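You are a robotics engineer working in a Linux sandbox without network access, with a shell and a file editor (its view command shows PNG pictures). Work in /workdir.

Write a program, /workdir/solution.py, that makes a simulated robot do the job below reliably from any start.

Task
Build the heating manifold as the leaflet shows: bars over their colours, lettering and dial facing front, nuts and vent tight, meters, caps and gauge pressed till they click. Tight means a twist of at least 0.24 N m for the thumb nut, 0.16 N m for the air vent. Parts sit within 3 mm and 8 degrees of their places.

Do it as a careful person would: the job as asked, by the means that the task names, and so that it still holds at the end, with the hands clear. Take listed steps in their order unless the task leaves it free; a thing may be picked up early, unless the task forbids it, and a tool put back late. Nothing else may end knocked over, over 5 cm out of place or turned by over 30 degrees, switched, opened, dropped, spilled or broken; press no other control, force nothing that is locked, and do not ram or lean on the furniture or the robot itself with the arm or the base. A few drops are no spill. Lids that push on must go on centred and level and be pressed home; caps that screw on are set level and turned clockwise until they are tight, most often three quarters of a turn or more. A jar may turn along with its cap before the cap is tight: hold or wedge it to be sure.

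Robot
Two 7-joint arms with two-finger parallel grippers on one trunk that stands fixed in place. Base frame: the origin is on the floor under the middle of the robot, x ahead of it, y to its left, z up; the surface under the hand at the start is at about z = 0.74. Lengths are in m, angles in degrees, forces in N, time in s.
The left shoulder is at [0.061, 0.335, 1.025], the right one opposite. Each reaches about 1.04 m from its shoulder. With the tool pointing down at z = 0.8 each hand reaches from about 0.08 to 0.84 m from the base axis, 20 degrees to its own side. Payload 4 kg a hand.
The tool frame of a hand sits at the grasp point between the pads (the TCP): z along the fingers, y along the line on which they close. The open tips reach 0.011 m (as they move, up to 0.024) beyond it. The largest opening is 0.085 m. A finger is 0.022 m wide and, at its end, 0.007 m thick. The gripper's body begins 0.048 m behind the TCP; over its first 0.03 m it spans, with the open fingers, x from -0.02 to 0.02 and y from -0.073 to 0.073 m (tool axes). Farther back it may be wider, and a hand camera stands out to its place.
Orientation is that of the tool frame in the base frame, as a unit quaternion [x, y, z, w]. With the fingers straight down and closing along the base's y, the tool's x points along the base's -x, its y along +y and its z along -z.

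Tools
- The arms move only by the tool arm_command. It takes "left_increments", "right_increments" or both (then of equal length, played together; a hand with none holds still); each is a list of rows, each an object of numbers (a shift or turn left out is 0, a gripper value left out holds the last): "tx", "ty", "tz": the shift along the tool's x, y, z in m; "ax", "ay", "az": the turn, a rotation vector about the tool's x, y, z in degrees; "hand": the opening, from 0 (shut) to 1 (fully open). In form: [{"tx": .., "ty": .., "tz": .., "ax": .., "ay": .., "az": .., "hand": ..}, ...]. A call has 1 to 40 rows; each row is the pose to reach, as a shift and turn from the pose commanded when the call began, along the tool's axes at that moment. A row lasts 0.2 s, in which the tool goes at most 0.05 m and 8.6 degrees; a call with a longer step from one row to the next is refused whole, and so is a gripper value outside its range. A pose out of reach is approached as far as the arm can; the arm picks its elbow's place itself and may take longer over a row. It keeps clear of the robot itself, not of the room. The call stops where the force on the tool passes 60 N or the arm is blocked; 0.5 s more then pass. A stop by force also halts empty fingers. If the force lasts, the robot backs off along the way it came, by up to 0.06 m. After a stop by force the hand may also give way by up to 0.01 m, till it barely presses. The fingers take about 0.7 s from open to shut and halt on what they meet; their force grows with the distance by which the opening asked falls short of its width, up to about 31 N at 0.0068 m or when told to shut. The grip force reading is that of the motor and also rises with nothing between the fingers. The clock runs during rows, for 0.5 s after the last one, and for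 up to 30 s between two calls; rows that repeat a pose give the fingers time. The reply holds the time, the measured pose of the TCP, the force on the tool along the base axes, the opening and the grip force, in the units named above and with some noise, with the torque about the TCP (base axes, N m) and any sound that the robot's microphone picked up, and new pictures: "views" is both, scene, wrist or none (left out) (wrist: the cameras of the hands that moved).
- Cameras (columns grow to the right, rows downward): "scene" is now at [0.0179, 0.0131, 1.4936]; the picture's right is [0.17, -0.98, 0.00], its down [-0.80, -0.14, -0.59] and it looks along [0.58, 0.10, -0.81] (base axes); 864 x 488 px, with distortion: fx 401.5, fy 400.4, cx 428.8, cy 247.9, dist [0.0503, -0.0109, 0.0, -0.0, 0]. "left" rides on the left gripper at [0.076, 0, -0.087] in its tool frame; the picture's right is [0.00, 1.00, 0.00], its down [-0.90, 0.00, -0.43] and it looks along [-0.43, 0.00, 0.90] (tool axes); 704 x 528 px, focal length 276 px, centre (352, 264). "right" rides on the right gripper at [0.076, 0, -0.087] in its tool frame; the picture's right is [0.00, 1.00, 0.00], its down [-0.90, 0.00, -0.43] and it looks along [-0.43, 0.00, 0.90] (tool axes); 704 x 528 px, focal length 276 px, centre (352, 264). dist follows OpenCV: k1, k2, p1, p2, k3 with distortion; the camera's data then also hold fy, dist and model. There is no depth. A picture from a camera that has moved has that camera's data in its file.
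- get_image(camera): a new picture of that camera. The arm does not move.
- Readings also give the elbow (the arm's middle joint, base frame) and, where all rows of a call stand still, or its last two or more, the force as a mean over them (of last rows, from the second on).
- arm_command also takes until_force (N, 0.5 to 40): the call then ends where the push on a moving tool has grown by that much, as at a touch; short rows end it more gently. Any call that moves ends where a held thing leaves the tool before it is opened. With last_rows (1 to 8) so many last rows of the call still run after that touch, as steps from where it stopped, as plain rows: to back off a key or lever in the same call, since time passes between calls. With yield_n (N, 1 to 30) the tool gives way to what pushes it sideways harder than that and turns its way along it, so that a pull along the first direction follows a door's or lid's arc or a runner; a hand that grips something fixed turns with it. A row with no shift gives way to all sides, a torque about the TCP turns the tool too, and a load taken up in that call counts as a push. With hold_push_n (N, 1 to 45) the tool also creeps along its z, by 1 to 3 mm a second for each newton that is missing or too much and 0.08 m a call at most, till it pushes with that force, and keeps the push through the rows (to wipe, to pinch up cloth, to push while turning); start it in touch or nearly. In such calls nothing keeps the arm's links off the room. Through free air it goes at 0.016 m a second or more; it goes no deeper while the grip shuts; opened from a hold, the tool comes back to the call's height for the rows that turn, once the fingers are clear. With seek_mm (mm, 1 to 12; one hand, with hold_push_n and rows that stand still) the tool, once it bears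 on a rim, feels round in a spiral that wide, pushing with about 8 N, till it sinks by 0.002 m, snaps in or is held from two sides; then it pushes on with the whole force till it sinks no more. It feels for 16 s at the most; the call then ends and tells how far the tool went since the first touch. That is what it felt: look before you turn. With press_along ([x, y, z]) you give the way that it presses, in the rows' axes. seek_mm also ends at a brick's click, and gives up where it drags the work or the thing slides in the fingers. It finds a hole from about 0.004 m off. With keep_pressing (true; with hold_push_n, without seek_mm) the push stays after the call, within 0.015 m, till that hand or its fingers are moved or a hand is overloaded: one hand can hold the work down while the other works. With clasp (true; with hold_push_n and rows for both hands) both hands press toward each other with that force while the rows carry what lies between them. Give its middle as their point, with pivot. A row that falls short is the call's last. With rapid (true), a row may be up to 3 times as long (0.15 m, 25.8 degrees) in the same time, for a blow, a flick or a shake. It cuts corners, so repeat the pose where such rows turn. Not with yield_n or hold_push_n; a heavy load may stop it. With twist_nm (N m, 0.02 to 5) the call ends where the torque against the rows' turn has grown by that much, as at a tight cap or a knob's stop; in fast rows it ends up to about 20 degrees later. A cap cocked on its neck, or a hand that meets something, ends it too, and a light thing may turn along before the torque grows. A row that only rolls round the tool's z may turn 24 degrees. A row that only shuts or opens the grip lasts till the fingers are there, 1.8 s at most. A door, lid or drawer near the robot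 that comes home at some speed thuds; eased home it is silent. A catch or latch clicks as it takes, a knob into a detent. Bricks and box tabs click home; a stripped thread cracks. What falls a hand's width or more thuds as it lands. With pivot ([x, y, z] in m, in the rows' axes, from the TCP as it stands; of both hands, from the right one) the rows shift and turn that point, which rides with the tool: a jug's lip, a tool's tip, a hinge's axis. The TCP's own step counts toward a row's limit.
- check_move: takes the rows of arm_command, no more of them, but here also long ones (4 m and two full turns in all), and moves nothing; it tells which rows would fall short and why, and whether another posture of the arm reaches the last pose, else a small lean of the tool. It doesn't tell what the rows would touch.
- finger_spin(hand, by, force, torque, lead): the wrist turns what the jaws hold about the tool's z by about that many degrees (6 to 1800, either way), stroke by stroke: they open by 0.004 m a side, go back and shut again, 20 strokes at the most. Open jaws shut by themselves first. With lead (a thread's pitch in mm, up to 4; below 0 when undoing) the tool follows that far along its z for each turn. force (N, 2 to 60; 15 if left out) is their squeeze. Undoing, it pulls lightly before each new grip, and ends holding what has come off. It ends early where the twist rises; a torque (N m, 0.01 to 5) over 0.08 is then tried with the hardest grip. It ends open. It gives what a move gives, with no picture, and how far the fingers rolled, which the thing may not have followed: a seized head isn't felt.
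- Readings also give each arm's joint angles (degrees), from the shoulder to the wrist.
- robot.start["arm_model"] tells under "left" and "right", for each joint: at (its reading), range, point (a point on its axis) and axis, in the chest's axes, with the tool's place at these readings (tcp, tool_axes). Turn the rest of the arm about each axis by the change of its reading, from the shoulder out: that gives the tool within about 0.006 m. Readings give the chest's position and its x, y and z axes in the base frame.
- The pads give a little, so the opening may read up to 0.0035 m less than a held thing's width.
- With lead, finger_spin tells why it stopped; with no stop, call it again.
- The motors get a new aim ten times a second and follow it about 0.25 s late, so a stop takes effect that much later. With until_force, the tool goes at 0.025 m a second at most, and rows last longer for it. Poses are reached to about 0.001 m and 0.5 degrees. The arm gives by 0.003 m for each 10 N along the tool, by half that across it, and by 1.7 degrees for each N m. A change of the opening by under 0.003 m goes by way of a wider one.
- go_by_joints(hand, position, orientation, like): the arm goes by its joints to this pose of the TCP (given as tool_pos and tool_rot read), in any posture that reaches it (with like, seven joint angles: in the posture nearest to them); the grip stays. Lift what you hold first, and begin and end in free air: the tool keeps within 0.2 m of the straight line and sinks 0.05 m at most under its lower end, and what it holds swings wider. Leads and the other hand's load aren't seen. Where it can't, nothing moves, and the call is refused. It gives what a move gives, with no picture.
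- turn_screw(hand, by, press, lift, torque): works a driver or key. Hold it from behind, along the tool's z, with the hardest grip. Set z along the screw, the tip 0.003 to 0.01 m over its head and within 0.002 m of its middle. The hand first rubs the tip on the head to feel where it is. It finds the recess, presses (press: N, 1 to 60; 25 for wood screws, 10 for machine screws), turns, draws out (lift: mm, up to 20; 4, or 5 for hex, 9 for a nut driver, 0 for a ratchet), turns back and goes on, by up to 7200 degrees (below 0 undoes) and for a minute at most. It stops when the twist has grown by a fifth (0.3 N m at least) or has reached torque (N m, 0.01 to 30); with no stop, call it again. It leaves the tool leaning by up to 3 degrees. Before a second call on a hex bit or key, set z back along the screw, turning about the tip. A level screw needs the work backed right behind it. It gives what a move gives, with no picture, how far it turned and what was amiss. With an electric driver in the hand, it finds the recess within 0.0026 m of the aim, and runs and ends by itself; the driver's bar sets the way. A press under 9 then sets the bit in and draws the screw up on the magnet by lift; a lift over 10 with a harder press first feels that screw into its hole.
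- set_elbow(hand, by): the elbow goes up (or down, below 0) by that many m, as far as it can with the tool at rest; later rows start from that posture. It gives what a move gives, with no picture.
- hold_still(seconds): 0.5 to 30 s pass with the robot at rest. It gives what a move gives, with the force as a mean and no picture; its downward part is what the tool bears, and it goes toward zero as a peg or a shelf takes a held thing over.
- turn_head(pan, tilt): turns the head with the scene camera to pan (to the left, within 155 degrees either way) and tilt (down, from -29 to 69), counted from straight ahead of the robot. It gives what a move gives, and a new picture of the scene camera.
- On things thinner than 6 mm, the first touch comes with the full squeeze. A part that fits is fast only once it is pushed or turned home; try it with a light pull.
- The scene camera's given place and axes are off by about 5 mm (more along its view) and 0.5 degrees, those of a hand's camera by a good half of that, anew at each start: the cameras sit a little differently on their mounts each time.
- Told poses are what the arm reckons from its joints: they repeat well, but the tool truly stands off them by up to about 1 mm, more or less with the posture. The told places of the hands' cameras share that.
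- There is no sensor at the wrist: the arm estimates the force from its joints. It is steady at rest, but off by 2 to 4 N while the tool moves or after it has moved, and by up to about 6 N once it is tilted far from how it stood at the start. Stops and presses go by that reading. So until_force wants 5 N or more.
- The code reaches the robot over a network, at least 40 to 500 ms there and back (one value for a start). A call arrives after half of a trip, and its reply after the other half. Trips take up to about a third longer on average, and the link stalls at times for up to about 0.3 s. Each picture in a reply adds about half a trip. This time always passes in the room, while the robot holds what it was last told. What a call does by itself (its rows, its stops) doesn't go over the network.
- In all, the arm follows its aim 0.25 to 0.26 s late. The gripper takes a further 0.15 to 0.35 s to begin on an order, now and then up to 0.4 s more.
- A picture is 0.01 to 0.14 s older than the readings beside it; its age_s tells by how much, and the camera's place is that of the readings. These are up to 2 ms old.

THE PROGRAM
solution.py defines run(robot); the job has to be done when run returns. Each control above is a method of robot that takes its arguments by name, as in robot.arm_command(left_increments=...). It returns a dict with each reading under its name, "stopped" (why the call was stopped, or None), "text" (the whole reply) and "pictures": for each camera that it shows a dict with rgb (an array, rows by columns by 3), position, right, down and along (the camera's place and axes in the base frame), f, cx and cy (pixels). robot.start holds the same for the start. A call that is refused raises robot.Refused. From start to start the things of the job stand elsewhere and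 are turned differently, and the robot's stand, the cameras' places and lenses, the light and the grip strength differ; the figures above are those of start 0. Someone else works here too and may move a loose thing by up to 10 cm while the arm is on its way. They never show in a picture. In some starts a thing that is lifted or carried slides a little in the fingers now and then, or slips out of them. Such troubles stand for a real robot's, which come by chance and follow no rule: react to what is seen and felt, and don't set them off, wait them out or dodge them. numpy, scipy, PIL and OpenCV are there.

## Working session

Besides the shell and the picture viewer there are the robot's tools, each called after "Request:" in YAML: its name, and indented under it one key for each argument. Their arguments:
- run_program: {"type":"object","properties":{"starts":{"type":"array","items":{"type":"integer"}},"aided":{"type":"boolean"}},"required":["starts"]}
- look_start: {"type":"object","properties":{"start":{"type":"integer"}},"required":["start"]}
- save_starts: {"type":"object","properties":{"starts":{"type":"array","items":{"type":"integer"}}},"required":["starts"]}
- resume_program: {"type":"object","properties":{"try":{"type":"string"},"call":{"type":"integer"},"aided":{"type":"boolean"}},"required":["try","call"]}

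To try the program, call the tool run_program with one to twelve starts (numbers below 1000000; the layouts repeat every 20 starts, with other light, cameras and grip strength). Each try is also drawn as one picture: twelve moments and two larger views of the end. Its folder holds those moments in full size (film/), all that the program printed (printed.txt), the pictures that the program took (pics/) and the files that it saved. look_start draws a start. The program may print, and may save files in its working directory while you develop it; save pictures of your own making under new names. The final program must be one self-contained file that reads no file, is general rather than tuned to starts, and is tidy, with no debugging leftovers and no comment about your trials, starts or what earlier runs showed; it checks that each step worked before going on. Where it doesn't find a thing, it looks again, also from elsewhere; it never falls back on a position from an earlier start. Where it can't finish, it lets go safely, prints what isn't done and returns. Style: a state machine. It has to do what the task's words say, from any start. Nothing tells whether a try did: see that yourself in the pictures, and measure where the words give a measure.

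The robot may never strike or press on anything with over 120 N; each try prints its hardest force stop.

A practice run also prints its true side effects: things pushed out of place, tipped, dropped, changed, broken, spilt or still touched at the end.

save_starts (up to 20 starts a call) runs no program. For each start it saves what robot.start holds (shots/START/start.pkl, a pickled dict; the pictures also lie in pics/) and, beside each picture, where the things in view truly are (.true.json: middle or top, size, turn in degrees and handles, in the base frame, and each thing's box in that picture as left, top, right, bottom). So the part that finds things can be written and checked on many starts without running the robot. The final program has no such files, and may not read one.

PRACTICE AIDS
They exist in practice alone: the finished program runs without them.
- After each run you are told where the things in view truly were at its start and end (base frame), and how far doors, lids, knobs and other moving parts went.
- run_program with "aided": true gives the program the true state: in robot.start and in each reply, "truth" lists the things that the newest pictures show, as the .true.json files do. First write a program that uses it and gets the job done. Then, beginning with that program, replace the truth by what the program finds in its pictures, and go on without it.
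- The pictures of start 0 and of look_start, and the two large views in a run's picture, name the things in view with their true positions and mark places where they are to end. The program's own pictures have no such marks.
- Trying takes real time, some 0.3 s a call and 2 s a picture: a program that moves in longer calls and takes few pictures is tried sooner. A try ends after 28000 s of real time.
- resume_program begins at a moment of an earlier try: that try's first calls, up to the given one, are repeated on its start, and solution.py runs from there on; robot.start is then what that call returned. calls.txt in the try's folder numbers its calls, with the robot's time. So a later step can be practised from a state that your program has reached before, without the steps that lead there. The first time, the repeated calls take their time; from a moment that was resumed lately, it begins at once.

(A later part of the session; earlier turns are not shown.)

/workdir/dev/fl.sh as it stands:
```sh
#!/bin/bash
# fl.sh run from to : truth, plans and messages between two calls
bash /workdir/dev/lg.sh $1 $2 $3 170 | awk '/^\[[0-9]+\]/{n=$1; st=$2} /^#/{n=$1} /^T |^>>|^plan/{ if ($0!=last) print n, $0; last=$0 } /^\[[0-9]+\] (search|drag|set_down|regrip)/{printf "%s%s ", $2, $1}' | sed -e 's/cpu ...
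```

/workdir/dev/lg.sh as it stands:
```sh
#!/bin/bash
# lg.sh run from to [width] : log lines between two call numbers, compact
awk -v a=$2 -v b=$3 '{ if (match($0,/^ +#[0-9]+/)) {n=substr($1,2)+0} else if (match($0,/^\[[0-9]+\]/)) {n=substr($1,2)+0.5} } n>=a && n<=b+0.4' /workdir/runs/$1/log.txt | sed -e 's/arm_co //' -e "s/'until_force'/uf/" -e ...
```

```bash
cd /workdir; for s in 12 13 14 15 16 17 18 19 400 404 405 408; do echo "== $s: $(grep -o 'HOOK \(drop\|skip\) [a-z 0-9]*' runs/030_start$s/log.txt | sed -e 's/HOOK drop //' -e 's/HOOK skip.*/SKIP/' -e 's/ $//' | tr '\n' ',')"; done; bash dev/fl.sh 030_start14 45 215 130 | grep -v "^#[0-9]* T \(red l\|valve\|thumb\|flow\|blue v\|press\|air\|fitt\)" | head -90
```

```text
== 12: cap 1,cap 2,SKIP,air vent,SKIP,collar 2,
== 13: strap 2,thumb nut 2,cap 1,cap 2,SKIP,air vent,meter 1,SKIP,collar 1,SKIP,
== 14: red bar,blue bar,SKIP,
== 15: thumb nut 2,air vent,meter 2,SKIP,meter 3,collar 1,gauge,
== 16: insert 3,cap 1,cap 2,air vent,SKIP,meter 1,collar 2,gauge,
== 17: blue bar,SKIP,
== 18: blue bar,SKIP,
== 19: red bar,strap 2,insert 3,collar 3,gauge,SKIP,
== 400: strap 2,cap 1,air vent,SKIP,meter 2,collar 1,gauge,
== 404: insert 1,cap 1,air vent,
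== 405: insert 1,air vent,gauge,SKIP,
== 408: collar 3,gauge,SKIP,
search[46] #50 >> hunt 130 red bar s0.41  [528,409,780] 154
search[50] #55 >> hunt 130 red bar s0.00
search[55] #59 >> hunt 130 red bar s0.09  [644,407,833] 112
search[59] #63 >> hunt 130 red bar s0.07  [594,152,807] 147
search[63] #67 >> hunt 130 red bar s0.52  [496,401,775] 99
#73 >> hunt 30 red bar s0.71  [496,405,764] 89
search[73] search[76] [77] plan left red bar [484,404,764,-26,88] 274 lean -2 RELAY red bar[613,85,782,157,0] 
#79 plan left red bar [484,404,766,-19,88] 274 lean -3 RELAY red bar[613,85,782,157,0] 
#83 T red bar [498,406,789,-86,90]
set_down[84] [84] T red bar [559,251,855,-144,83]
#85 T red bar [617,96,856,158,72]
#87 T red bar [614,86,877,157,45]
#88 T red bar [610,81,877,157,33]
#89 T red bar [611,82,818,157,33]
#90 T red bar [611,83,805,157,33]
#91 T red bar [612,85,802,157,33]
[95] plan left red bar [613,85,782,157,0] 157 lean -0  
#99 >> red bar: the red bar is not where it was
#99 plan left red bar [613,85,782,157,0] 157 lean -0  
search[99] #102 >> hunt 130 red bar s0.79  [612,84,801] 32
#108 >> hunt 30 red bar s0.80  [613,84,800] 33
[108] plan left red bar [615,89,790,157,32] 157 lean -0  
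#111 plan left red bar [615,90,791,157,32] 157 lean -0  
#115 T red bar [612,85,825,158,33]
[116] T red bar [613,86,846,157,17]
#117 T red bar [613,88,848,157,1]
[118] T red bar [613,87,820,157,1]
#119 T red bar [614,87,794,157,0]
[124] plan left blue bar [661,391,768,-88,0] 272 lean 0  
#126 plan left blue bar [659,392,768,-88,0] 272 lean 0  
#130 T blue bar [660,393,801,-88,0]
[131] T blue bar [600,350,764,-113,101]
#133 >> HOOK drop blue bar [638,289,877]
#133 >> blue bar: slip
search[136] #140 >> hunt 130 blue bar s0.49  [596,354,774] 121
#147 >> hunt 30 blue bar s0.75  [600,349,759] 91
[147] plan left blue bar [610,344,758,117,91] 246 lean -2 RELAY blue bar[578,2,781,157,0] 
#149 plan left blue bar [611,345,760,131,91] 246 lean -3 RELAY blue bar[578,2,781,157,0] 
#153 T blue bar [598,351,783,-114,96]
set_down[154] [154] T blue bar [579,115,885,-171,83]
#155 T blue bar [575,-2,868,158,66]
#156 T blue bar [579,7,879,159,39]
#157 T blue bar [580,8,878,159,34]
#158 T blue bar [579,9,817,159,35]
#159 T blue bar [578,7,803,158,33]
[164] plan left blue bar [578,2,781,157,0] 157 lean 0  
#168 >> blue bar: the blue bar is not where it was
#168 plan left blue bar [578,2,781,157,0] 157 lean 0  
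search[168] #172 >> hunt 130 blue bar s0.75  [578,4,801] 33
#179 >> hunt 30 blue bar s0.80  [578,5,800] 32
[179] plan right cap [499,-181,740,-0,0] 195 lean -0 RELAY cap[350,-20,740,30,0] 
#185 plan right cap [500,-180,740,-0,0] 195 lean 0 RELAY cap[350,-20,740,30,0] 
set_down[190] [190] T blue valve cap [348,-22,784,66,0]
[197] plan right cap [602,-191,740,0,0] 195 lean -0 RELAY cap[350,-130,740,30,0] 
#198 plan right cap [602,-192,740,0,0] 195 lean 0 RELAY cap[350,-130,740,30,0] 
set_down[203] [210] >> blue bar: no blue bar can be taken hold of
#214 >> HOOK skip blue bar tries
```

```bash
cd /workdir; cat > dev/fk.sh <<'E'
#!/bin/bash
# fk.sh run from to pattern : like fl.sh, only truth lines that match
bash /workdir/dev/fl.sh $1 $2 $3 140 | awk -v p="$4" '!/T [a-z]/ || $0 ~ "T .*" p'
E
for s in 17 18 400; do echo == $s; bash dev/fk.sh 030_start$s 36 $([ $s = 400 ] && echo 130 || echo 215) "bar" | head -60; done
```

```text
== 17
[38] plan left red bar [735,405,768,-85,0] 94 lean 0  
#41 plan left red bar [734,405,768,-85,0] 94 lean 0  
#45 T red bar [735,406,802,-86,0]
[46] T red bar [535,69,844,-90,0]
[47] T red bar [536,69,819,-90,0]
#48 T red bar [535,69,794,-90,0]
[53] plan left blue bar [664,400,768,-85,0] 94 lean 0  
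#54 plan left blue bar [662,400,768,-85,0] 94 lean 0  
#58 T blue bar [664,401,801,-86,0]
[59] T blue bar [621,166,805,-83,35]
#61 >> HOOK drop blue bar [627,89,874]
#61 >> blue bar: slip
search[64] #68 >> hunt 130 blue bar s0.74  [625,166,809] 42
#74 >> hunt 30 blue bar s0.88  [622,167,803] 36
[74] plan left thumb nut [559,341,740,-0,0] 285 lean 0 RELAY thumb nut[350,120,740,-150,0] 
[90] plan left strap [471,293,740,90,0] 90 lean 0 RELAY strap[350,-130,740,120,0] 
#92 plan left strap [471,291,740,90,0] 90 lean 0 RELAY strap[350,-130,740,120,0] 
[104] >> blue bar: no blue bar can be taken hold of
#108 >> HOOK skip blue bar tries
== 18
#39 T red bar [729,419,801,-89,0]
#41 T red bar [551,207,855,-145,0]
#42 T red bar [508,121,844,-168,0]
[43] T red bar [509,119,819,-168,0]
#44 T red bar [508,120,794,-168,0]
[49] plan left blue bar [657,416,768,-89,0] 271 lean 0  
#51 plan left blue bar [657,416,768,-88,0] 271 lean 0  
#55 T blue bar [658,417,801,-89,0]
[56] T blue bar [555,114,878,-151,1]
#57 T blue bar [544,37,806,-168,131]
#59 >> HOOK drop blue bar [544,83,905]
#59 >> blue bar: slip
search[62] #66 >> hunt 130 blue bar s0.39  [550,30,786] 80
search[66] #70 >> hunt 130 blue bar s0.17  [551,95,833] 84
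search[70] #74 >> hunt 130 blue bar s0.00
search[74] search[77] #81 >> hunt 130 blue bar s0.52  [547,39,798] 128
#87 >> hunt 30 blue bar s0.56  [545,38,803] 130
[87] plan left strap [588,275,740,87,0] 87 lean 0 RELAY strap[430,-120,740,120,0] 
#91 plan left strap [588,277,740,86,0] 87 lean 0 RELAY strap[430,-120,740,120,0] 
[103] plan right insert [636,-92,740,22,0] 233 lean 0 RELAY insert[350,-50,740,0,0] 
#105 plan right insert [638,-91,740,23,0] 173 lean 0 RELAY insert[350,-50,740,60,0] 
[118] plan left strap [430,-120,740,120,0] 120 lean 0 RELAY strap[430,240,740,-180,0] 
#120 plan left strap [429,-120,740,120,0] 120 lean -0 RELAY strap[430,240,740,-180,0] 
[132] plan right collar [589,-106,740,-0,0] 210 lean 0 RELAY collar[430,-120,740,0,0] 
#134 plan right collar [590,-105,740,0,0] 210 lean 0 RELAY collar[430,-120,740,0,0] 
[146] plan left strap [430,240,740,-180,0] 180 lean 0 RELAY strap[580,-80,740,150,0] 
#148 plan left strap [430,240,740,179,0] 180 lean 0 RELAY strap[580,-80,740,150,0] 
[160] plan left collar [430,-120,740,0,0] 135 lean -0 RELAY collar[430,230,740,30,0] 
#161 plan left collar [429,-121,740,-0,0] 135 lean 0 RELAY collar[430,230,740,30,0] 
[173] plan right strap [580,-80,740,150,0] 150 lean 0 RELAY strap[430,-120,740,-150,0] 
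#175 >> blue bar: the strap is not where it was
#175 plan right strap [580,-80,740,150,0] 150 lean 0 RELAY strap[430,-120,740,-150,0] 
[175] plan right strap [548,-117,740,150,0] 150 lean 0 RELAY strap[430,-120,740,-150,0] 
#176 plan right strap [542,-123,740,150,0] 150 lean 0 RELAY strap[430,-120,740,-150,0] 
[189] plan right strap [430,-120,740,-150,0] 210 lean 0 RELAY strap[570,-80,740,-150,0] 
#190 plan right strap [430,-119,740,-149,0] 210 lean 0 RELAY strap[580,-80,740,-150,0] 
[202] plan right strap [580,-80,740,-150,0] 210 lean 0 RELAY strap[430,-120,740,-150,0] 
#203 plan right strap [580,-79,740,30,0] 210 lean 0 RELAY strap[430,-120,740,30,0] 
#215 >> HOOK skip blue bar tries
== 400
#36 plan left red bar [737,439,768,-97,0] 83 lean 0  
#40 T red bar [738,440,801,-97,0]
[41] T red bar [571,53,844,-87,0]
[42] T red bar [570,55,819,-87,0]
#43 T red bar [571,54,794,-87,0]
[48] plan left blue bar [666,449,768,-97,0] 83 lean 0  
#49 plan left blue bar [666,448,768,-97,0] 83 lean 0  
#53 T blue bar [666,450,802,-97,0]
[54] T blue bar [661,59,843,-87,0]
[55] T blue bar [660,59,819,-87,1]
#56 T blue bar [660,59,794,-87,0]
[61] plan left strap [465,347,740,175,0] 175 lean 0  
#63 plan left strap [464,347,740,174,0] 175 lean 0  
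[75] plan right strap [363,63,740,100,0] 281 lean 0  
#87 >> HOOK drop strap 2 [623,-68,882]
#87 >> strap 2: slip
search[90] #93 >> hunt 130 strap s0.85  [588,-49,816] 5
#101 >> hunt 30 strap s0.89  [588,-49,816] 4
[101] plan right strap [588,-49,807,-162,4] 197 lean 6 RELAY strap[350,-180,740,-150,0] 
[118] plan right strap [350,-180,740,-150,0] 210 lean 10  
#119 plan right strap [348,-181,740,-149,0] 210 lean 10  
```

```bash
cd /workdir; bash dev/lg.sh 030_start400 125 175 150 | grep -v "^fit follow" | grep -v "^T \(red l\|valve\|flow\|blue v\|press\|air\|fitt\)"; grep -n "T blue manifold" runs/030_start400/log.txt
```

```text
#125 t264 r n9 pic -> [627.3,-68,883.7] w20.0 F[0,-0.5,-1.8] g33 T-0.13 j3,7 25,-12 ey-150   
fit track d [1.1,0,0.3,0.2,0] at [615.7,56,740.6] q0.60
[125] seat strap 2
T clamp strap [623,-68,843,93,0]
#126 t266 r n3 -> [627.5,-68.1,864.4] w20.0 F[-0.2,-0.2,-1.1] g33 T0.0 j3,7 24,-11 ey-148   
T clamp strap [623,-68,814,93,0]
#127 t269 r n14 {uf: 8} -> [627.1,-68.5,835] w20.0 F[-0.9,-0.6,1.2] g33 T0.05 j3,7 26,-10 ey-141   
[127] release strap 2
#128 t270 r n1 -> [627,-68.5,833.7] w33.3 F[-1.6,-0.4,0.4] g0 T0.03 j3,7 26,-10 ey-141   
#129 t271 r n4 -> [631,-68.9,852.4] w33.3 F[0.2,-1.2,-2.3] g0 T-0.15 j3,7 26,-10 ey-145   
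#130 t273 set_el r n0 {'by': 0.3} -> [630.3,-68.3,852.1] w33.3 F[0.6,-1.8,-0.7] g0 T-0.06 j3,7 15,-14 ey-164   
#131 t274 r n4 -> [631.1,-68.6,874.9] w33.3 F[0.7,0,0.7] g0 T-0.12 j3,7 15,-14 ey-167   
#132 t276 r n1 pic -> [631,-68.6,874.7] w84.8 F[0.4,-0.2,0.6] g0 T-0.13 j3,7 15,-14 ey-167   
[132] inspect strap 2
match strap [-0.5,0.3,-0.5,-0.1]
[132] choose strap 2
plan thumb nut 1 left thumb nut [545.6,474,740,0,0] hand yaw 195 lean 0  cpu 0.1
[132] approach thumb nut 1
#133 t279 r n13 -> [350.5,-364.3,1069.3] w85.3 F[0.6,1,-0.1] g0 T-0.09 j3,7 23,6 ey-341   
#134 t280 set_el l n0 {'by': 0.3} -> [349,437,1070.2] w85.3 F[-0.4,0,0.4] g0 T0.05 j3,7 29,20 ey337   
#135 t283 l n13 pic -> [545.6,474.5,805.2] w85.3 F[0.1,-0.5,-0.2] g0 T-0.01 j3,7 26,21 ey342   
plan thumb nut 1 left thumb nut [545.1,473.2,740,-0,0] hand yaw 195 lean 0  cpu 0.4
[135] grasp thumb nut 1
#136 t285 l n1 -> [545.5,474.3,805] w43.9 F[-0.6,0.4,0.4] g0 T-0.05 j3,7 26,21 ey342   
#137 t286 l n2 -> [544.6,473.2,785.4] w43.9 F[-0.4,-0.2,1.4] g0 T0.03 j3,7 26,23 ey342   
#138 t288 l n5 {uf: 12} -> [546,473.8,766.8] w43.9 F[-0.7,-0.3,1.5] g0 T0.13 j3,7 24,24 ey346   
#139 t290 l n1 -> [546.1,473.8,767] w31.7 F[-1.1,-0.5,1.8] g33 T0.09 j3,7 24,24 ey346   
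T thumb nut [546,473,773,-90,0]
#140 t291 l n4 -> [545.4,473.5,789.9] w30.7 F[-0.2,0.2,-0.3] g33 T-0.15 j3,7 25,23 ey342   
[140] carry thumb nut 1
#141 t292 set_el l n0 {'by': 0.3} -> [545.4,473.7,789.6] w30.7 F[-1,0.8,1.1] g33 T-0.08 j3,7 20,19 ey357   
T thumb nut [610,180,878,-117,0]
#142 t295 l n10 pic -> [610.2,179.7,894.5] w30.7 F[-0.3,0.1,-0.3] g33 T0.0 j3,7 16,4 ey219   
fit track d [-1,0.1,-0.2,-0.2,0] at [615.7,57,740.4] q0.80
[142] seat thumb nut 1
T thumb nut [610,181,860,-117,0]
#143 t297 l n3 -> [610,181.6,876.6] w30.7 F[-1.4,0.3,1.2] g33 T0.09 j3,7 15,6 ey221   
T thumb nut [610,181,845,-117,0]
#144 t299 l n10 {uf: 8} -> [609.5,181.5,862.1] w30.7 F[-1,-0.5,1.4] g33 T0.1 j3,7 15,6 ey219 @ 9 : TOUCH  
T thumb nut [609,181,838,-117,0]
#145 t302 l n5 {'hold_push_n': 12,'seek_mm': 4,'press_along': [-0,-0,1],'views': 'wrist'} -> [608.6,181.6,855.1] w30.7 F[-0.7,0.6,0.2] g33 T-0.02 j3,7
[145] release thumb nut 1
#146 t303 l n1 -> [608.6,181.7,855.1] w44.7 F[-0.3,0.7,-0.3] g0 T0.0 j3,7 15,6 ey220   
#147 t305 l n4 -> [608.8,181.8,873.8] w44.7 F[-0.9,0.4,-0.2] g0 T-0.07 j3,7 15,6 ey223   
#148 t306 l n3 -> [608.9,181.8,888.9] w44.7 F[-1.1,-0.8,-1.2] g0 T-0.04 j3,7 15,5 ey225   
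#149 t307 l n1 pic -> [609.1,181.7,889] w84.8 F[-0.6,-0.5,-1] g0 T0.03 j3,7 15,5 ey225   
[149] inspect thumb nut 1
match thumb nut [0,-0.3,-0.1,0]
[149] choose thumb nut 1
plan thumb nut 2 left thumb nut [436.9,448.5,740,-0,0] hand yaw 195 lean 0  cpu 0.1
[149] approach thumb nut 2
#150 t311 l n13 pic -> [436.1,449.1,805.5] w84.8 F[0.6,-0.2,-0.1] g0 T-0.05 j3,7 20,21 ey351   
plan thumb nut 2 left thumb nut [436.9,448.6,740,-0,0] hand yaw 195 lean 0  cpu 0.3
[150] grasp thumb nut 2
#151 t312 l n1 -> [436.2,448.9,805.6] w44.7 F[-0.7,0,-0.8] g0 T0.0 j3,7 20,21 ey351   
#152 t313 l n2 -> [436.7,448.1,785.3] w44.7 F[0.5,0.2,1.1] g0 T0.08 j3,7 18,22 ey356   
#153 t315 l n5 {uf: 12} -> [437.1,449.2,766.9] w44.7 F[-1.1,0.1,1.3] g0 T-0.01 j3,7 16,23 ey364   
#154 t316 l n1 -> [437,449.2,767] w32.0 F[0.7,-0.1,0.8] g32 T0.08 j3,7 16,23 ey364   
T thumb nut [437,449,771,-100,1]
#155 t318 l n4 -> [437.9,449.3,789.6] w32.0 F[-1.1,-0.2,0.3] g33 T-0.21 j3,7 18,22 ey356   
[155] carry thumb nut 2
T thumb nut [620,-69,874,-157,1]
#156 t321 l n16 pic -> [620.7,-69.3,892.4] w32.0 F[0.1,1.1,-0.1] g33 T-0.04 j3,7 10,9 ey105   
fit track d [0.4,0.1,0,0.1,0] at [615.9,56.6,740.4] q0.74
[156] seat thumb nut 2
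T thumb nut [622,-68,859,-157,1]
#157 t323 l n3 -> [622.9,-68.2,876.9] w32.0 F[-0.7,0.7,0] g33 T-0.02 j3,7 9,10 ey106   
T thumb nut [622,-68,838,-157,0]
#158 t325 l n10 {uf: 8} -> [623.4,-68.8,856.3] w31.7 F[0,0.5,1.4] g33 T0.1 j3,7 9,10 ey103 @ 10 : TOUCH  
[158] release thumb nut 2
#159 t327 l n1 -> [623.1,-68.3,856.4] w44.5 F[0.5,0.1,0.1] g0 T0.0 j3,7 9,10 ey103   
#160 t328 l n4 -> [622.9,-68.2,874.6] w44.5 F[-0.8,0,-0.7] g0 T-0.01 j3,7 9,9 ey105   
#161 t329 l n3 -> [623.2,-68.1,889.9] w44.5 F[-1.5,-0.5,-1] g0 T-0.16 j3,7 9,9 ey107   
#162 t331 l n1 pic -> [623.3,-68.2,890] w85.3 F[-1.7,-0.4,-0.7] g0 T-0.13 j3,7 9,9 ey107   
[162] inspect thumb nut 2
match thumb nut [-0.2,-0.2,-0.2,0]
[162] choose thumb nut 2
plan insert 1 right insert [637.7,-135.9,740,27.9,0] hand yaw 298 lean -10  cpu 0.2
[162] approach insert 1
#163 t335 l n17 -> [349.4,437.4,1070.4] w85.3 F[-0.4,-0.1,-0.7] g0 T-0.05 j3,7 28,20 ey336   
#164 t336 set_el l n0 {'by': 0.3} -> [349.2,436.7,1070.7] w85.3 F[-0.1,0.5,0.3] g0 T-0.12 j3,7 28,20 ey336   
#165 t338 r n10 -> [513.6,-241.7,934.7] w85.3 F[0.1,-1.7,0.3] g0 T-0.01 j3,7 9,65 ey-292   
#166 t341 r n10 pic -> [644,-144.9,832.3] w85.3 F[0.5,-2.1,-0.4] g0 T-0.08 j3,7 -6,107 ey-277   
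plan insert 1 right insert [639,-136.4,740,31.9,0] hand yaw 302 lean -10  cpu 0.8
[166] grasp insert 1
#167 t344 r n1 -> [642.7,-144.7,832.3] w33.5 F[0.4,-1.4,-0.4] g0 T-0.14 j3,7 -6,107 ey-276   
#168 t345 r n3 -> [642.8,-142.1,797.8] w33.5 F[0.6,-1.4,0.3] g0 T0.05 j3,7 -7,110 ey-275   
#169 t346 r n5 {uf: 12} -> [641.3,-139.6,780.3] w33.5 F[-1,-0.7,0.9] g0 T0.0 j3,7 -6,110 ey-270   
#170 t348 r n1 -> [641.5,-139.4,781.1] w20.0 F[-0.7,-1.1,1.7] g33 T-0.08 j3,7 -7,110 ey-271   
#171 t349 r n4 -> [641.2,-139.8,803] w20.0 F[-0.8,-1.5,-0.3] g32 T-0.16 j3,7 -7,109 ey-272   
[171] carry insert 1
#172 t352 r n12 -> [648.7,39,879.8] w20.0 F[0.5,-1,0.3] g33 T-0.06 j3,7 7,40 ey-151   
#173 t354 r n5 pic -> [653.6,135.4,889.5] w20.0 F[-0.1,-1.1,-1] g33 T-0.08 j3,7 16,-2 ey-79   
fit track d [0.6,-0,-0.6,0.2,0] at [660.8,58.5,781.8] q0.81
[173] seat insert 1
#174 t355 r n3 -> [653.3,133.4,869.3] w20.0 F[-0.2,-0.7,1.6] g32 T-0.1 j3,7 16,-1 ey-79   
#175 t357 r n8 {uf: 8} -> [652.4,134.3,864.5] w20.0 F[-0.4,-0.8,0.6] g33 T-0.09 j3,7 16,-1 ey-77 @ 6 : TOUCH  
T blue manifold bar [660,57,794,-87,0]
5:        T blue manifold bar [666, 449, 780, -97, 0]
127:        T blue manifold bar [666, 450, 802, -97, 0]
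130:        T blue manifold bar [661, 59, 843, -87, 0]
140:        T blue manifold bar [660, 59, 819, -87, 1]
142:        T blue manifold bar [660, 59, 794, -87, 0]
413:        T blue manifold bar [660, 57, 794, -87, 0]
708:        T blue manifold bar [661, 59, 799, -87, 2]
717:        T blue manifold bar [653, 65, 806, -90, 5]
878:        T blue manifold bar [658, 66, 804, -88, 5]
988:        T blue manifold bar [658, 64, 804, -88, 5]
1001:        T blue manifold bar [658, 61, 805, -88, 5]
```

```bash
cd /workdir; sed -n 655,740p runs/030_start400/log.txt | sed -e 's/arm_co //' -e 's/, /,/g' -e 's/^ *//' | grep -v "^fit follow" | cut -c1-170
```

```text
#281 t587 r n5 {} -> [658.3,28.6,866.1] w47.6 F[-0.6,-0.4,0.4] g0 T-0.24 j3,7 -9,33 ey-188   
#282 t589 r n4 {} -> [658.0,28.3,882.1] w47.6 F[1.0,-1.4,0.8] g0 T-0.19 j3,7 -9,32 ey-189   
#283 t590 r n1 {'views': 'wrist'} -> [658.0,28.3,882.0] w85.3 F[1.0,-1.5,0.2] g0 T-0.19 j3,7 -9,32 ey-189   
[283] inspect cap 3
match cap [0.2,-0.3,1.0,-0.0]
[283] choose cap 3
plan air vent right air vent [661.6,-376.5,745.0,-93.2,0.0] hand yaw 177 lean 0  cpu 0.2
[283] approach air vent
#284 t593 r n11 {} -> [662.1,-354.5,881.8] w85.3 F[0.6,0.7,-0.9] g0 T-0.06 j3,7 7,6 ey-332   
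#285 t594 r n3 {'views': 'wrist'} -> [661.6,-377.0,857.0] w85.3 F[0.1,0.6,-0.3] g0 T0.04 j3,7 8,5 ey-340   
match air vent [0.6,-0.8,-0.0,-0.0]
plan air vent right air vent [660.8,-377.1,745.0,-93.2,0.0] hand yaw 177 lean 0  cpu 0.3
[285] grasp air vent
#286 t596 r n1 {} -> [661.7,-376.9,856.5] w43.9 F[0.2,-0.1,0.2] g0 T0.02 j3,7 8,5 ey-340   
#287 t597 r n2 {} -> [660.6,-377.2,836.8] w43.9 F[-0.2,0.8,0.6] g0 T0.05 j3,7 7,6 ey-343   
#288 t600 r n9 {'until_force': 12} -> [661.0,-377.2,799.2] w43.9 F[0.2,0.9,0.5] g0 T0.11 j3,7 7,5 ey-343   
#289 t602 r n1 {} -> [661.1,-377.1,799.7] w30.7 F[0.4,1.4,0.6] g33 T0.04 j3,7 7,5 ey-343   
#290 t603 r n4 {} -> [661.2,-377.0,821.5] w30.7 F[0.3,-1.1,-1.6] g32 T-0.13 j3,7 7,5 ey-343   
[290] carry air vent
#291 t606 r n11 {} -> [663.9,-39.3,911.2] w36.9 F[-0.1,-0.9,-0.6] g0 T-0.05 j3,7 -3,19 ey-184   
#292 t607 r n1 {} -> [664.8,-38.2,910.7] w0.0 F[0.2,0.2,-1.1] g27 T-0.02 j3,7 -3,19 ey-183   
>> HOOK drop air vent [664.0,-110.0,900.0]
>> air vent: slip
[292] recover air vent
#293 t608 r n1 {} -> [664.8,-38.2,910.8] w0.0 F[0.2,0.2,-1.2] g27 T-0.01 j3,7 -3,19 ey-183   
#294 t609 r n2 {} -> [664.6,-38.5,926.3] w0.0 F[0.8,0.0,0.3] g26 T-0.24 j3,7 -3,19 ey-184   
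#295 t611 r n1 {'views': 'wrist'} -> [664.6,-38.5,926.0] w84.8 F[0.6,0.1,0.6] g0 T-0.2 j3,7 -3,19 ey-184   
[295] choose air vent
[295] search air vent
#296 t612 r n5 {'views': 'wrist'} -> [664.1,-38.1,900.4] w84.8 F[-0.2,0.9,0.8] g0 T-0.16 j3,7 2,1 ey-199   
match air vent None
#297 t616 r n10 {} -> [665.2,-38.2,900.2] w84.8 F[-0.9,0.5,-0.3] g0 T0.03 j3,7 24,-63 ey-109   
#298 t618 r n6 {'views': 'wrist'} -> [664.0,-38.8,900.1] w84.8 F[0.9,0.8,-1.5] g0 T0.08 j3,7 30,-98 ey-95   
match air vent None
lacking [] missing [] leaflet [791.6,37.8] datum [np.float64(-0.4),np.float64(0.1)] cpu 1.5
air vent on its side [673.0,-109.3,740.0,-88.7,0.0]
[298] choose air vent
plan air vent right air vent on its side [673.0,-109.3,740.0,-88.7,0.0] hand yaw 271 lean -10 RELAY air vent on its side[430.0,-10.0,740.0,-150.0,0.0] cpu 2.7
[298] approach air vent
#299 t622 set_el r n0 {'by': 0.3} -> [664.9,-38.4,899.9] w84.8 F[0.6,0.8,-0.6] g0 T0.05 j3,7 20,-101 ey-109   
#300 t625 r n10 {} -> [667.1,-73.8,879.8] w84.8 F[0.4,0.5,0.6] g0 T-0.13 j3,7 3,-37 ey-189   
#301 t628 r n10 {} -> [672.1,-110.6,879.6] w84.8 F[0.0,-0.2,-0.5] g0 T-0.2 j3,7 -22,36 ey-302   
#302 t630 r n8 {'views': 'wrist'} -> [673.6,-127.9,817.5] w84.8 F[0.9,-0.2,1.0] g0 T-0.02 j3,7 -29,67 ey-326   
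plan air vent right air vent on its side [672.1,-107.7,740.0,-86.6,0.0] hand yaw 93 lean 10 RELAY air vent on its side[430.0,-10.0,740.0,0.0,0.0] cpu 2.8
[302] grasp air vent
#303 t634 set_el r n0 {'by': 0.3} -> [673.6,-127.7,818.2] w84.8 F[0.6,-1.1,0.5] g0 T-0.18 j3,7 -13,76 ey-287   
#304 t637 r n12 {} -> [673.2,-126.5,880.5] w84.8 F[0.2,-0.4,0.9] g0 T0.04 j3,7 4,17 ey-226   
#305 t640 r n10 {} -> [673.4,-126.9,879.4] w84.8 F[-0.8,-0.1,0.3] g0 T-0.03 j3,7 16,-45 ey-201   
#306 t642 r n11 {} -> [673.7,-125.8,817.8] w84.8 F[-0.4,0.3,0.8] g0 T-0.16 j3,7 21,-84 ey-200   
#307 t644 r n1 {} -> [673.6,-125.8,817.7] w37.7 F[-0.9,-0.2,1.0] g0 T-0.18 j3,7 21,-84 ey-200   
#308 t645 r n2 {} -> [672.2,-121.8,798.6] w37.7 F[-0.3,-1.8,1.6] g0 T-0.05 j3,7 22,-84 ey-191   
#309 t647 r n8 {'until_force': 12} -> [672.7,-117.2,767.7] w37.7 F[0.8,-1.7,1.6] g0 T-0.05 j3,7 21,-83 ey-188   
#310 t648 r n1 {} -> [672.8,-117.3,767.9] w30.7 F[1.2,-1.1,1.8] g33 T-0.06 j3,7 21,-83 ey-189   
T blue manifold bar [661,59,799,-87,2]
T clamp strap [609,181,814,93,2]
T clamp strap [622,-68,820,93,6]
T valve insert [659,88,832,153,2]
T valve insert [662,38,834,-147,2]
T valve insert [656,138,830,-147,2]
T blue valve cap [656,138,833,-17,2]
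#311 t650 r n4 {} -> [672.9,-117.3,787.1] w30.7 F[1.5,0.7,-7.3] g33 T-0.16 j3,7 22,-84 ey-189   
[311] set_down air vent
T blue manifold bar [653,65,806,-90,5]
T clamp strap [609,181,815,95,5]
T clamp strap [589,-61,823,104,17]
T valve insert [652,96,837,149,5]
T valve insert [652,46,841,-152,5]
T valve insert [653,146,832,-150,5]
T thumb nut [175,161,745,24,94]
T blue valve cap [653,146,836,-20,5]
#312 t653 r n13 {} -> [520.6,-48.6,865.0] w30.7 F[-0.6,-0.7,-1.1] g33 T-0.25 j3,7 10,-47 ey-178   
T thumb nut [175,161,744,15,92]
#313 t655 r n5 {'views': 'wrist'} -> [439.4,-10.1,791.9] w30.7 F[-0.4,-1.5,-2.0] g33 T-0.13 j3,7 5,-28 ey-139   
#314 t656 r n3 {} -> [439.8,-9.8,776.3] w30.7 F[-0.3,-0.6,-0.9] g33 T0.0 j3,7 4,-28 ey-136   
T thumb nut [175,161,744,10,91]
#315 t657 r n5 {'until_force': 8} -> [440.5,-9.8,769.2] w30.7 F[1.8,-0.9,1.7] g33 T0.0 j3,7 4,-28 ey-133   
#316 t659 r n1 {} -> [440.0,-9.5,767.8] w37.7 F[0.3,-0.8,-0.5] g0 T-0.06 j3,7 4,-28 ey-133   
T thumb nut [175,161,744,5,91]
#317 t660 r n5 {} -> [446.0,-9.6,798.0] w37.7 F[-0.9,-0.4,-0.9] g0 T-0.09 j3,7 5,-28 ey-141   
T thumb nut [175,161,744,2,90]
```

```bash
cd /workdir; for s in 12 13 15 16 19 400 405 408; do echo "== $s"; bash dev/lg.sh 030_start$s 0 9999 170 | awk '/^#/{n=$1} /HOOK/{print n,$0}' | sed -e 's/>> HOOK//' | tr '\n' ';'; echo; done
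```

```text
== 12
#191  drop cap 1 [549,-117,904];#245  drop cap 2 [565,-138,900];#328  skip cap 2 not found;#354  drop air vent [668,-344,824];#403  skip air vent not found;#472  drop collar 2 [709,-266,836];
== 13
#84  drop strap 2 [509,217,852];#133  drop thumb nut 2 [633,256,852];#262  drop cap 1 [650,88,906];#304  drop cap 2 [655,37,905];#388  skip cap 3 tries;#399  drop air vent [666,-119,890];#488  drop meter 1 [678,-87,945];#668  skip meter 1 tries;#713  drop collar 1 [560,80,928];#794  skip collar 1 not found;
== 15
#121  drop thumb nut 2 [537,299,851];#271  drop air vent [650,-262,824];#378  drop meter 2 [543,32,922];#431  skip meter 2 not found;#441  drop meter 3 [661,-192,846];#529  drop collar 1 [403,-110,824];#582  drop gauge [619,-192,883];
== 16
#167  drop insert 3 [672,-298,817];#201  drop cap 1 [647,-73,901];#298  drop cap 2 [690,20,907];#365  drop air vent [720,-380,824];#414  skip air vent not found;#423  drop meter 1 [610,52,887];#554  drop collar 2 [471,-146,832];#592  drop gauge [665,-197,908];
== 19
#44  drop red bar [478,-156,890];#121  drop strap 2 [583,-48,873];#205  drop insert 3 [560,-130,899];#458  drop collar 3 [508,-218,917];#486  drop gauge [640,-368,831];#539  skip gauge not found;
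== 400
#87  drop strap 2 [623,-68,882];#225  drop cap 1 [599,-57,899];#292  drop air vent [664,-110,900];#442  skip air vent not found;#470  drop meter 2 [570,82,897];#588  drop collar 1 [482,123,864];#698  drop gauge [612,-112,920];
== 405
#124  drop insert 1 [699,135,841];#235  drop air vent [621,-36,907];#400  drop gauge [657,-244,836];#452  skip gauge not found;
== 408
#510  drop collar 3 [650,-190,811];#588  drop gauge [567,39,910];#637  skip gauge not found;
```

```bash
cd /workdir; f() { echo "== $1 $4"; bash dev/fk.sh 030_start$1 $2 $3 "$4" | cut -c1-125 | head -${5:-22}; }; f 12 244 330 "cap" 14; f 12 353 403 vent; f 16 364 414 vent;  f 400 315 442 vent 30; f 19 485 540 gauge; f 405 399 452 gauge; f 408 587 637 gauge
```

```text
== 12 cap
#245 >> HOOK drop cap 2 [565,-138,900]
#245 >> cap 2: slip
search[248] #252 >> hunt 130 cap s0.31  upside down [555,-111,856] 30
search[252] #256 >> hunt 130 cap s0.44  on its side [564,-145,854] 12
#262 >> hunt 30 cap s0.32  [551,-123,858] 27
search[262] #267 >> hunt 130 cap s0.53  [604,-417,790] 18
#274 >> hunt 30 cap s0.30  upside down [601,-421,766] 16
search[274] #279 >> hunt 130 cap s0.45  on its side [551,-56,824] 19
#286 >> hunt 30 cap s0.31  on its side [543,-41,825] 2
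search[286] #291 >> hunt 130 cap s0.36  on its side [556,-81,825] 23
search[291] #298 >> hunt 130 cap s0.53  on its side [537,51,830] 26
#305 >> hunt 30 cap s0.39  on its side [537,54,829] 22
search[305] #311 >> hunt 130 cap s0.43  on its side [532,-91,832] 17
#318 >> hunt 30 cap s0.00
== 12 vent
#354 >> HOOK drop air vent [668,-344,824]
#354 >> air vent: slip
search[357] #360 >> hunt 130 air vent s0.60  on its side [688,-381,772] 3
#367 >> hunt 30 air vent s0.47  on its side [688,-381,772] 4
search[367] #373 >> hunt 130 air vent s0.00
search[373] #378 >> hunt 130 air vent s0.24  on its side [684,-366,772] 8
search[378] #382 >> hunt 130 air vent s0.00
search[382] #386 >> hunt 130 air vent s0.41  on its side [695,-381,787] 57
search[386] #390 >> hunt 130 air vent s0.24  [639,-109,837] 12
search[390] #394 >> hunt 130 air vent s0.00
search[394] #399 >> hunt 130 air vent s0.20  on its side [626,-13,838] 69
search[399] #403 >> hunt 130 air vent s0.22  on its side [653,-53,846] 43
== 16 vent
#365 >> HOOK drop air vent [720,-380,824]
#365 >> air vent: slip
search[368] #371 >> hunt 130 air vent s0.57  on its side [717,-360,774] 5
#378 >> hunt 30 air vent s0.42  on its side [717,-360,772] 8
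search[378] #383 >> hunt 130 air vent s0.00
search[383] search[388] #393 >> hunt 130 air vent s0.35  on its side [721,-346,785] 39
search[393] #397 >> hunt 130 air vent s0.41  [612,-168,834] 31
search[397] #401 >> hunt 130 air vent s0.22  on its side [873,-618,761] 19
search[401] #405 >> hunt 130 air vent s0.00
search[405] #410 >> hunt 130 air vent s0.32  on its side [612,7,846] 60
search[410] #414 >> hunt 130 air vent s0.00
== 400 vent
[319] plan left air vent on its side [430,-10,740,0,0] 180 lean -30 RELAY air vent[350,0,740,60,0] 
#322 plan left air vent on its side [431,-6,740,0,0] 180 lean -30 RELAY air vent[350,0,740,60,0] 
[338] plan left air vent [350,0,740,60,0] 135 lean -0  
#342 plan left air vent [350,-1,740,0,0] 135 lean -0  
#348 >> air vent: stopped in row 8 : the held thing left the tool
[353] plan right air vent on its side [455,-29,740,150,0] 330 lean -30 RELAY air vent[430,-10,740,-60,0] 
#358 plan right air vent on its side [455,-29,740,150,0] 330 lean -30 RELAY air vent[430,-10,740,-60,0] 
[377] plan left air vent [430,-10,740,-60,0] 135 lean -0  
#381 plan left air vent [431,-10,740,0,0] 135 lean 0  
#388 >> air vent: the is not where it was
search[397] search[398] search[400] search[403] search[404] [405] plan right air vent [431,-10,740,0,0] 225 lean 0  
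#408 plan right air vent [430,-10,740,0,0] 225 lean 0  
#437 >> air vent: the is not where it was
search[439] 
== 19 gauge
#486 >> HOOK drop gauge [640,-368,831]
#486 >> gauge: slip
search[489] #492 >> hunt 130 gauge s0.00
search[492] [495] plan right gauge on its face [622,-445,740,-72,0] 168 lean -0 RELAY gauge on its face[350,130,740,0,0] 
#497 >> gauge: the gauge on its face is not where it was
#497 plan right gauge on its face [622,-445,740,-72,0] 168 lean -0 RELAY gauge on its face[350,130,740,0,0] 
search[497] [500] plan right gauge on its face [620,-444,740,-54,0] 170 lean 0 RELAY gauge on its face[440,130,740,0,0] 
#504 >> gauge: the gauge on its face is not where it was
#504 plan right gauge on its face [620,-444,740,-54,0] 170 lean 0 RELAY gauge on its face[440,130,740,0,0] 
search[504] [507] plan right gauge on its face [620,-444,740,-54,0] 170 lean 0 RELAY gauge on its face[440,130,740,0,0] 
#510 >> gauge: the gauge on its face is not where it was
#510 plan right gauge on its face [620,-444,740,-54,0] 170 lean 0 RELAY gauge on its face[440,130,740,0,0] 
search[510] [513] plan right gauge on its face [620,-443,740,-54,0] 171 lean -0 RELAY gauge on its face[440,130,740,0,0] 
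#516 >> gauge: the gauge on its face is not where it was
#516 plan right gauge on its face [620,-443,740,-54,0] 171 lean -0 RELAY gauge on its face[440,130,740,0,0] 
search[516] #519 >> hunt 130 gauge s0.48  on its back [629,-456,768] 36
#525 >> hunt 30 gauge s0.50  on its back [629,-456,764] 31
search[525] #530 >> hunt 130 gauge s0.25  on its back [636,-449,778] 34
search[530] #535 >> hunt 130 gauge s0.00
search[535] #539 >> hunt 130 gauge s0.10  on its face [588,-715,753] 28
[539] >> HOOK skip gauge not found
== 405 gauge
#400 >> HOOK drop gauge [657,-244,836]
#400 >> gauge: slip
search[403] #408 >> hunt 130 gauge s0.48  on its rim [686,-275,784] 20
#414 >> hunt 30 gauge s0.50  on its rim [684,-273,786] 28
search[414] #419 >> hunt 130 gauge s0.00
search[419] search[424] #428 >> hunt 130 gauge s0.08  on its other rim [602,-111,787] 16
search[428] #432 >> hunt 130 gauge s0.00
search[432] #436 >> hunt 130 gauge s0.23  on its rim [598,-48,868] 61
search[436] #440 >> hunt 130 gauge s0.29  on its other rim [513,-115,790] 77
search[440] #446 >> hunt 130 gauge s0.21  on its rim [589,-37,779] 42
search[446] #452 >> hunt 130 gauge s0.00
== 408 gauge
#588 >> HOOK drop gauge [567,39,910]
#588 >> gauge: slip
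search[591] #596 >> hunt 130 gauge s0.25  [506,60,766] 36
search[596] #602 >> hunt 130 gauge s0.00
search[602] #606 >> hunt 130 gauge s0.25  on its other rim [907,-484,838] 52
search[606] #612 >> hunt 130 gauge s0.24  on its rim [448,-25,853] 19
search[612] #619 >> hunt 130 gauge s0.29  on its face [557,56,850] 26
search[619] #624 >> hunt 130 gauge s0.23  [565,36,838] 43
search[624] #628 >> hunt 130 gauge s0.30  on its other rim [554,30,866] 3
search[628] #632 >> hunt 130 gauge s0.07  on its face [869,63,851] 44
search[632] #637 >> hunt 130 gauge s0.34  on its other rim [587,132,811] 33
```

```bash
cd /workdir; cat dev/pv.py; python3 dev/pv.py 500 030_12:362 030_12:365 030_12:367 030_16:373 030_16:376 030_16:378 030_19:521 030_19:523 030_19:525 030_405:410 030_405:412 030_405:414 2>&1 | tail -3
```

```text
"""pv.py width run:call ... -> /tmp/a.png ; first picture at or after each call"""
exec(open('/workdir/dev/lib.py').read())
W=int(sys.argv[1]); ims=[]
for a in sys.argv[2:]:
    run,k=a.split(':'); run=glob.glob('/workdir/runs/'+run.replace('_','_start'))[0].split('/')[-1]; P=pics(run); k=min(c for c in P if c>=int(k))
    im=cv2.imread(P[k][0])[:440]; im=cv2.resize(im,(W,W*440//704),interpolation=cv2.INTER_AREA); cv2.putText(im,f'{run[9:]}:{k}',(2,12),0,0.45,(0,255,255),1); ims.append(im)
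n=1500//W
while len(ims)>n and len(ims)%n: ims.append(ims[0]*0)
cv2.imwrite('/tmp/a.png',np.vstack([np.hstack(ims[i:i+n]) for i in range(0,len(ims),n)]))
```

View /tmp/a.png

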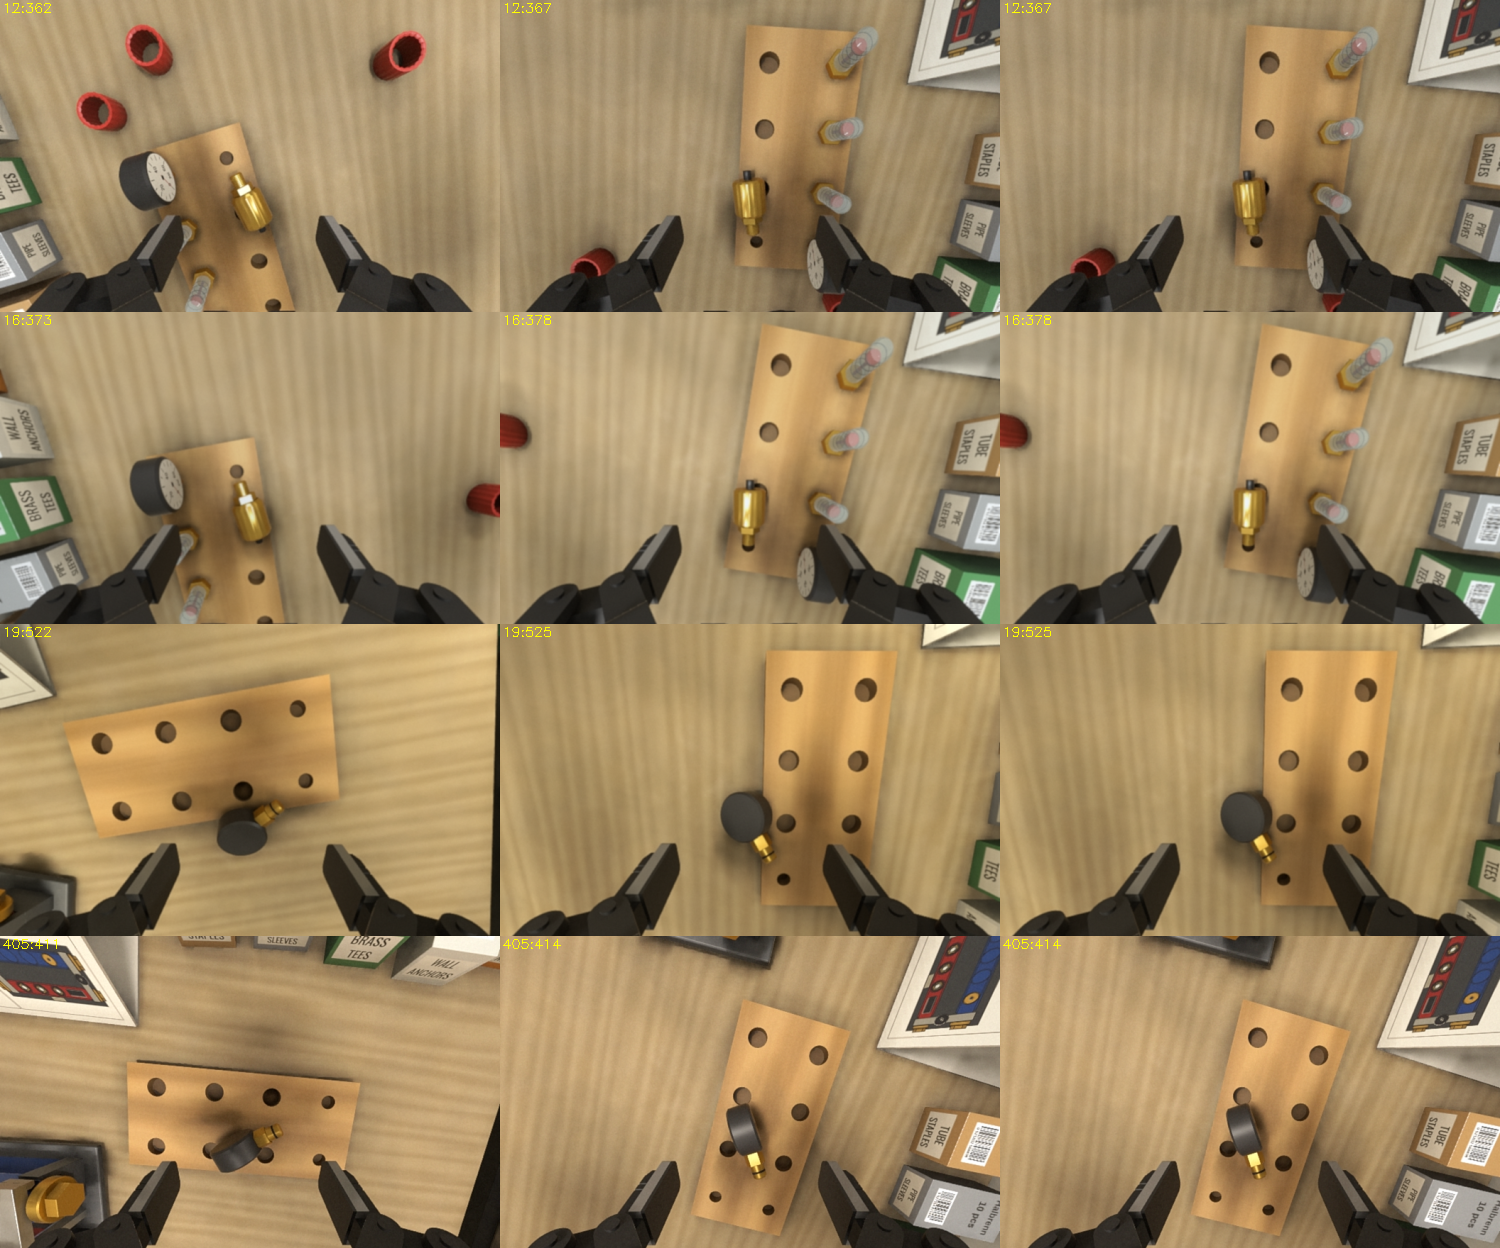

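```bash
cd /workdir; cat /tmp/t34.py; cat dev/t35.py
```

```text
"""debug find_perched at an examine: run call"""
exec(open('/workdir/dev/lib.py').read())
run,n=sys.argv[1],int(sys.argv[2])
B=_U(open(glob.glob(f'/workdir/runs/{run}/ck/{n:04d}_examine.pk')[0],'rb')).load(); b=B.bench
part,spot=B.suspect.kind.part,B.suspect.middle(); print(part.name,B.suspect.kind.name,spot,tilt_of(B.suspect.place))
calls=[c for c in pics(run) if c>n][:3]; views=[pview(run,c,B)[0] for c in calls]
known=b.shapes(); solids=known+[(LEAFLET.shape,b.leaflet)]; scans=[Scan(v,solids) for v in views]; reach=30
spots = np.random.default_rng(0).uniform((-reach, -reach, 0), (reach, reach, 1), (1000 * reach, 3)) + [*spot[:2], 0]
tops = cv2.dilate(b.relief(), np.ones((9, 9)))[tuple(cells(spots).T[::-1])] + 35
spots[:, 2] = BENCH_Z + 8 + spots[:, 2] * (tops - BENCH_Z - 8)
res=[]
for seed in hunt(scans,part,spots)+[B.suspect.upright_frame()]:
    place, quality = fit_part(views, part, seed, (3, 3, 3, 10 * bool(part.repeat), 10, 10), known)
    seen, hits = np.array([scan.colours(part, place[None])[:, 0] for scan in scans]).T
    skin, thing = carry(place, part.shape.skin), resting(part, place)
    gaps=[skin[:, 2].min() - BENCH_Z]+[shape.gap(carry(inv(where), skin)).min() for shape, where in solids]
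    k=np.argmin(gaps)
    print('q%.2f c%.2f'%(quality,hits.sum()/max(seen.sum(),.5)),seen,'gap %.1f'%gaps[k],(['bench']+[t.kind.name for t in b.located()]+['leaflet'])[k],thing.kind.name,thing.middle().round(),round(tilt_of(thing.place)))
    res.append((quality*hits.sum()/max(seen.sum(),.5),place))
best=max(res,key=lambda r:r[0])[1]
cv2.imwrite('/tmp/a.png',np.vstack([cv2.resize(draw(v,[(part.shape,best)],2,40,known),(700,int(700*draw(v,[(part.shape,best)],2,40,known).shape[0]/draw(v,[(part.shape,best)],2,40,known).shape[1]))) for v in views[:2]]))
"""close hunts of run 026: t35.py part-of-2"""
exec(open('/workdir/dev/lib.py').read())
fs=sorted(glob.glob('/workdir/runs/026_*/ck/*_examine.pk'))
for f in fs[int(sys.argv[1])::2]:
    run=f.split('/')[3]; n=int(os.path.basename(f)[:4]); B=_U(open(f,'rb')).load(); b=B.bench
    part,spot=B.suspect.kind.part,B.suspect.middle()
    L=open(f'/workdir/runs/{run}/log.txt').read(); seg=L[L.index(f'[{n}] examine'):]; seg=seg[:seg.index('lacking')] if 'lacking' in seg else seg
    old=re.findall(r'>> hunt 30 (.*)',seg)
    if not old: continue
    calls=[c for c in pics(run) if c>n][:3]; views=[pview(run,c,B)[0] for c in calls]
    b.mirages=[]
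    s,t=b.find_perched(views,part,spot,30,[B.suspect.upright_frame()])
    print(run[9:],n,'OLD',old[0],'| NEW s%.2f'%s,t and (t.kind.name[len(part.name):],t.middle().round().astype(int).tolist(),round(tilt_of(t.place))),flush=True)
```

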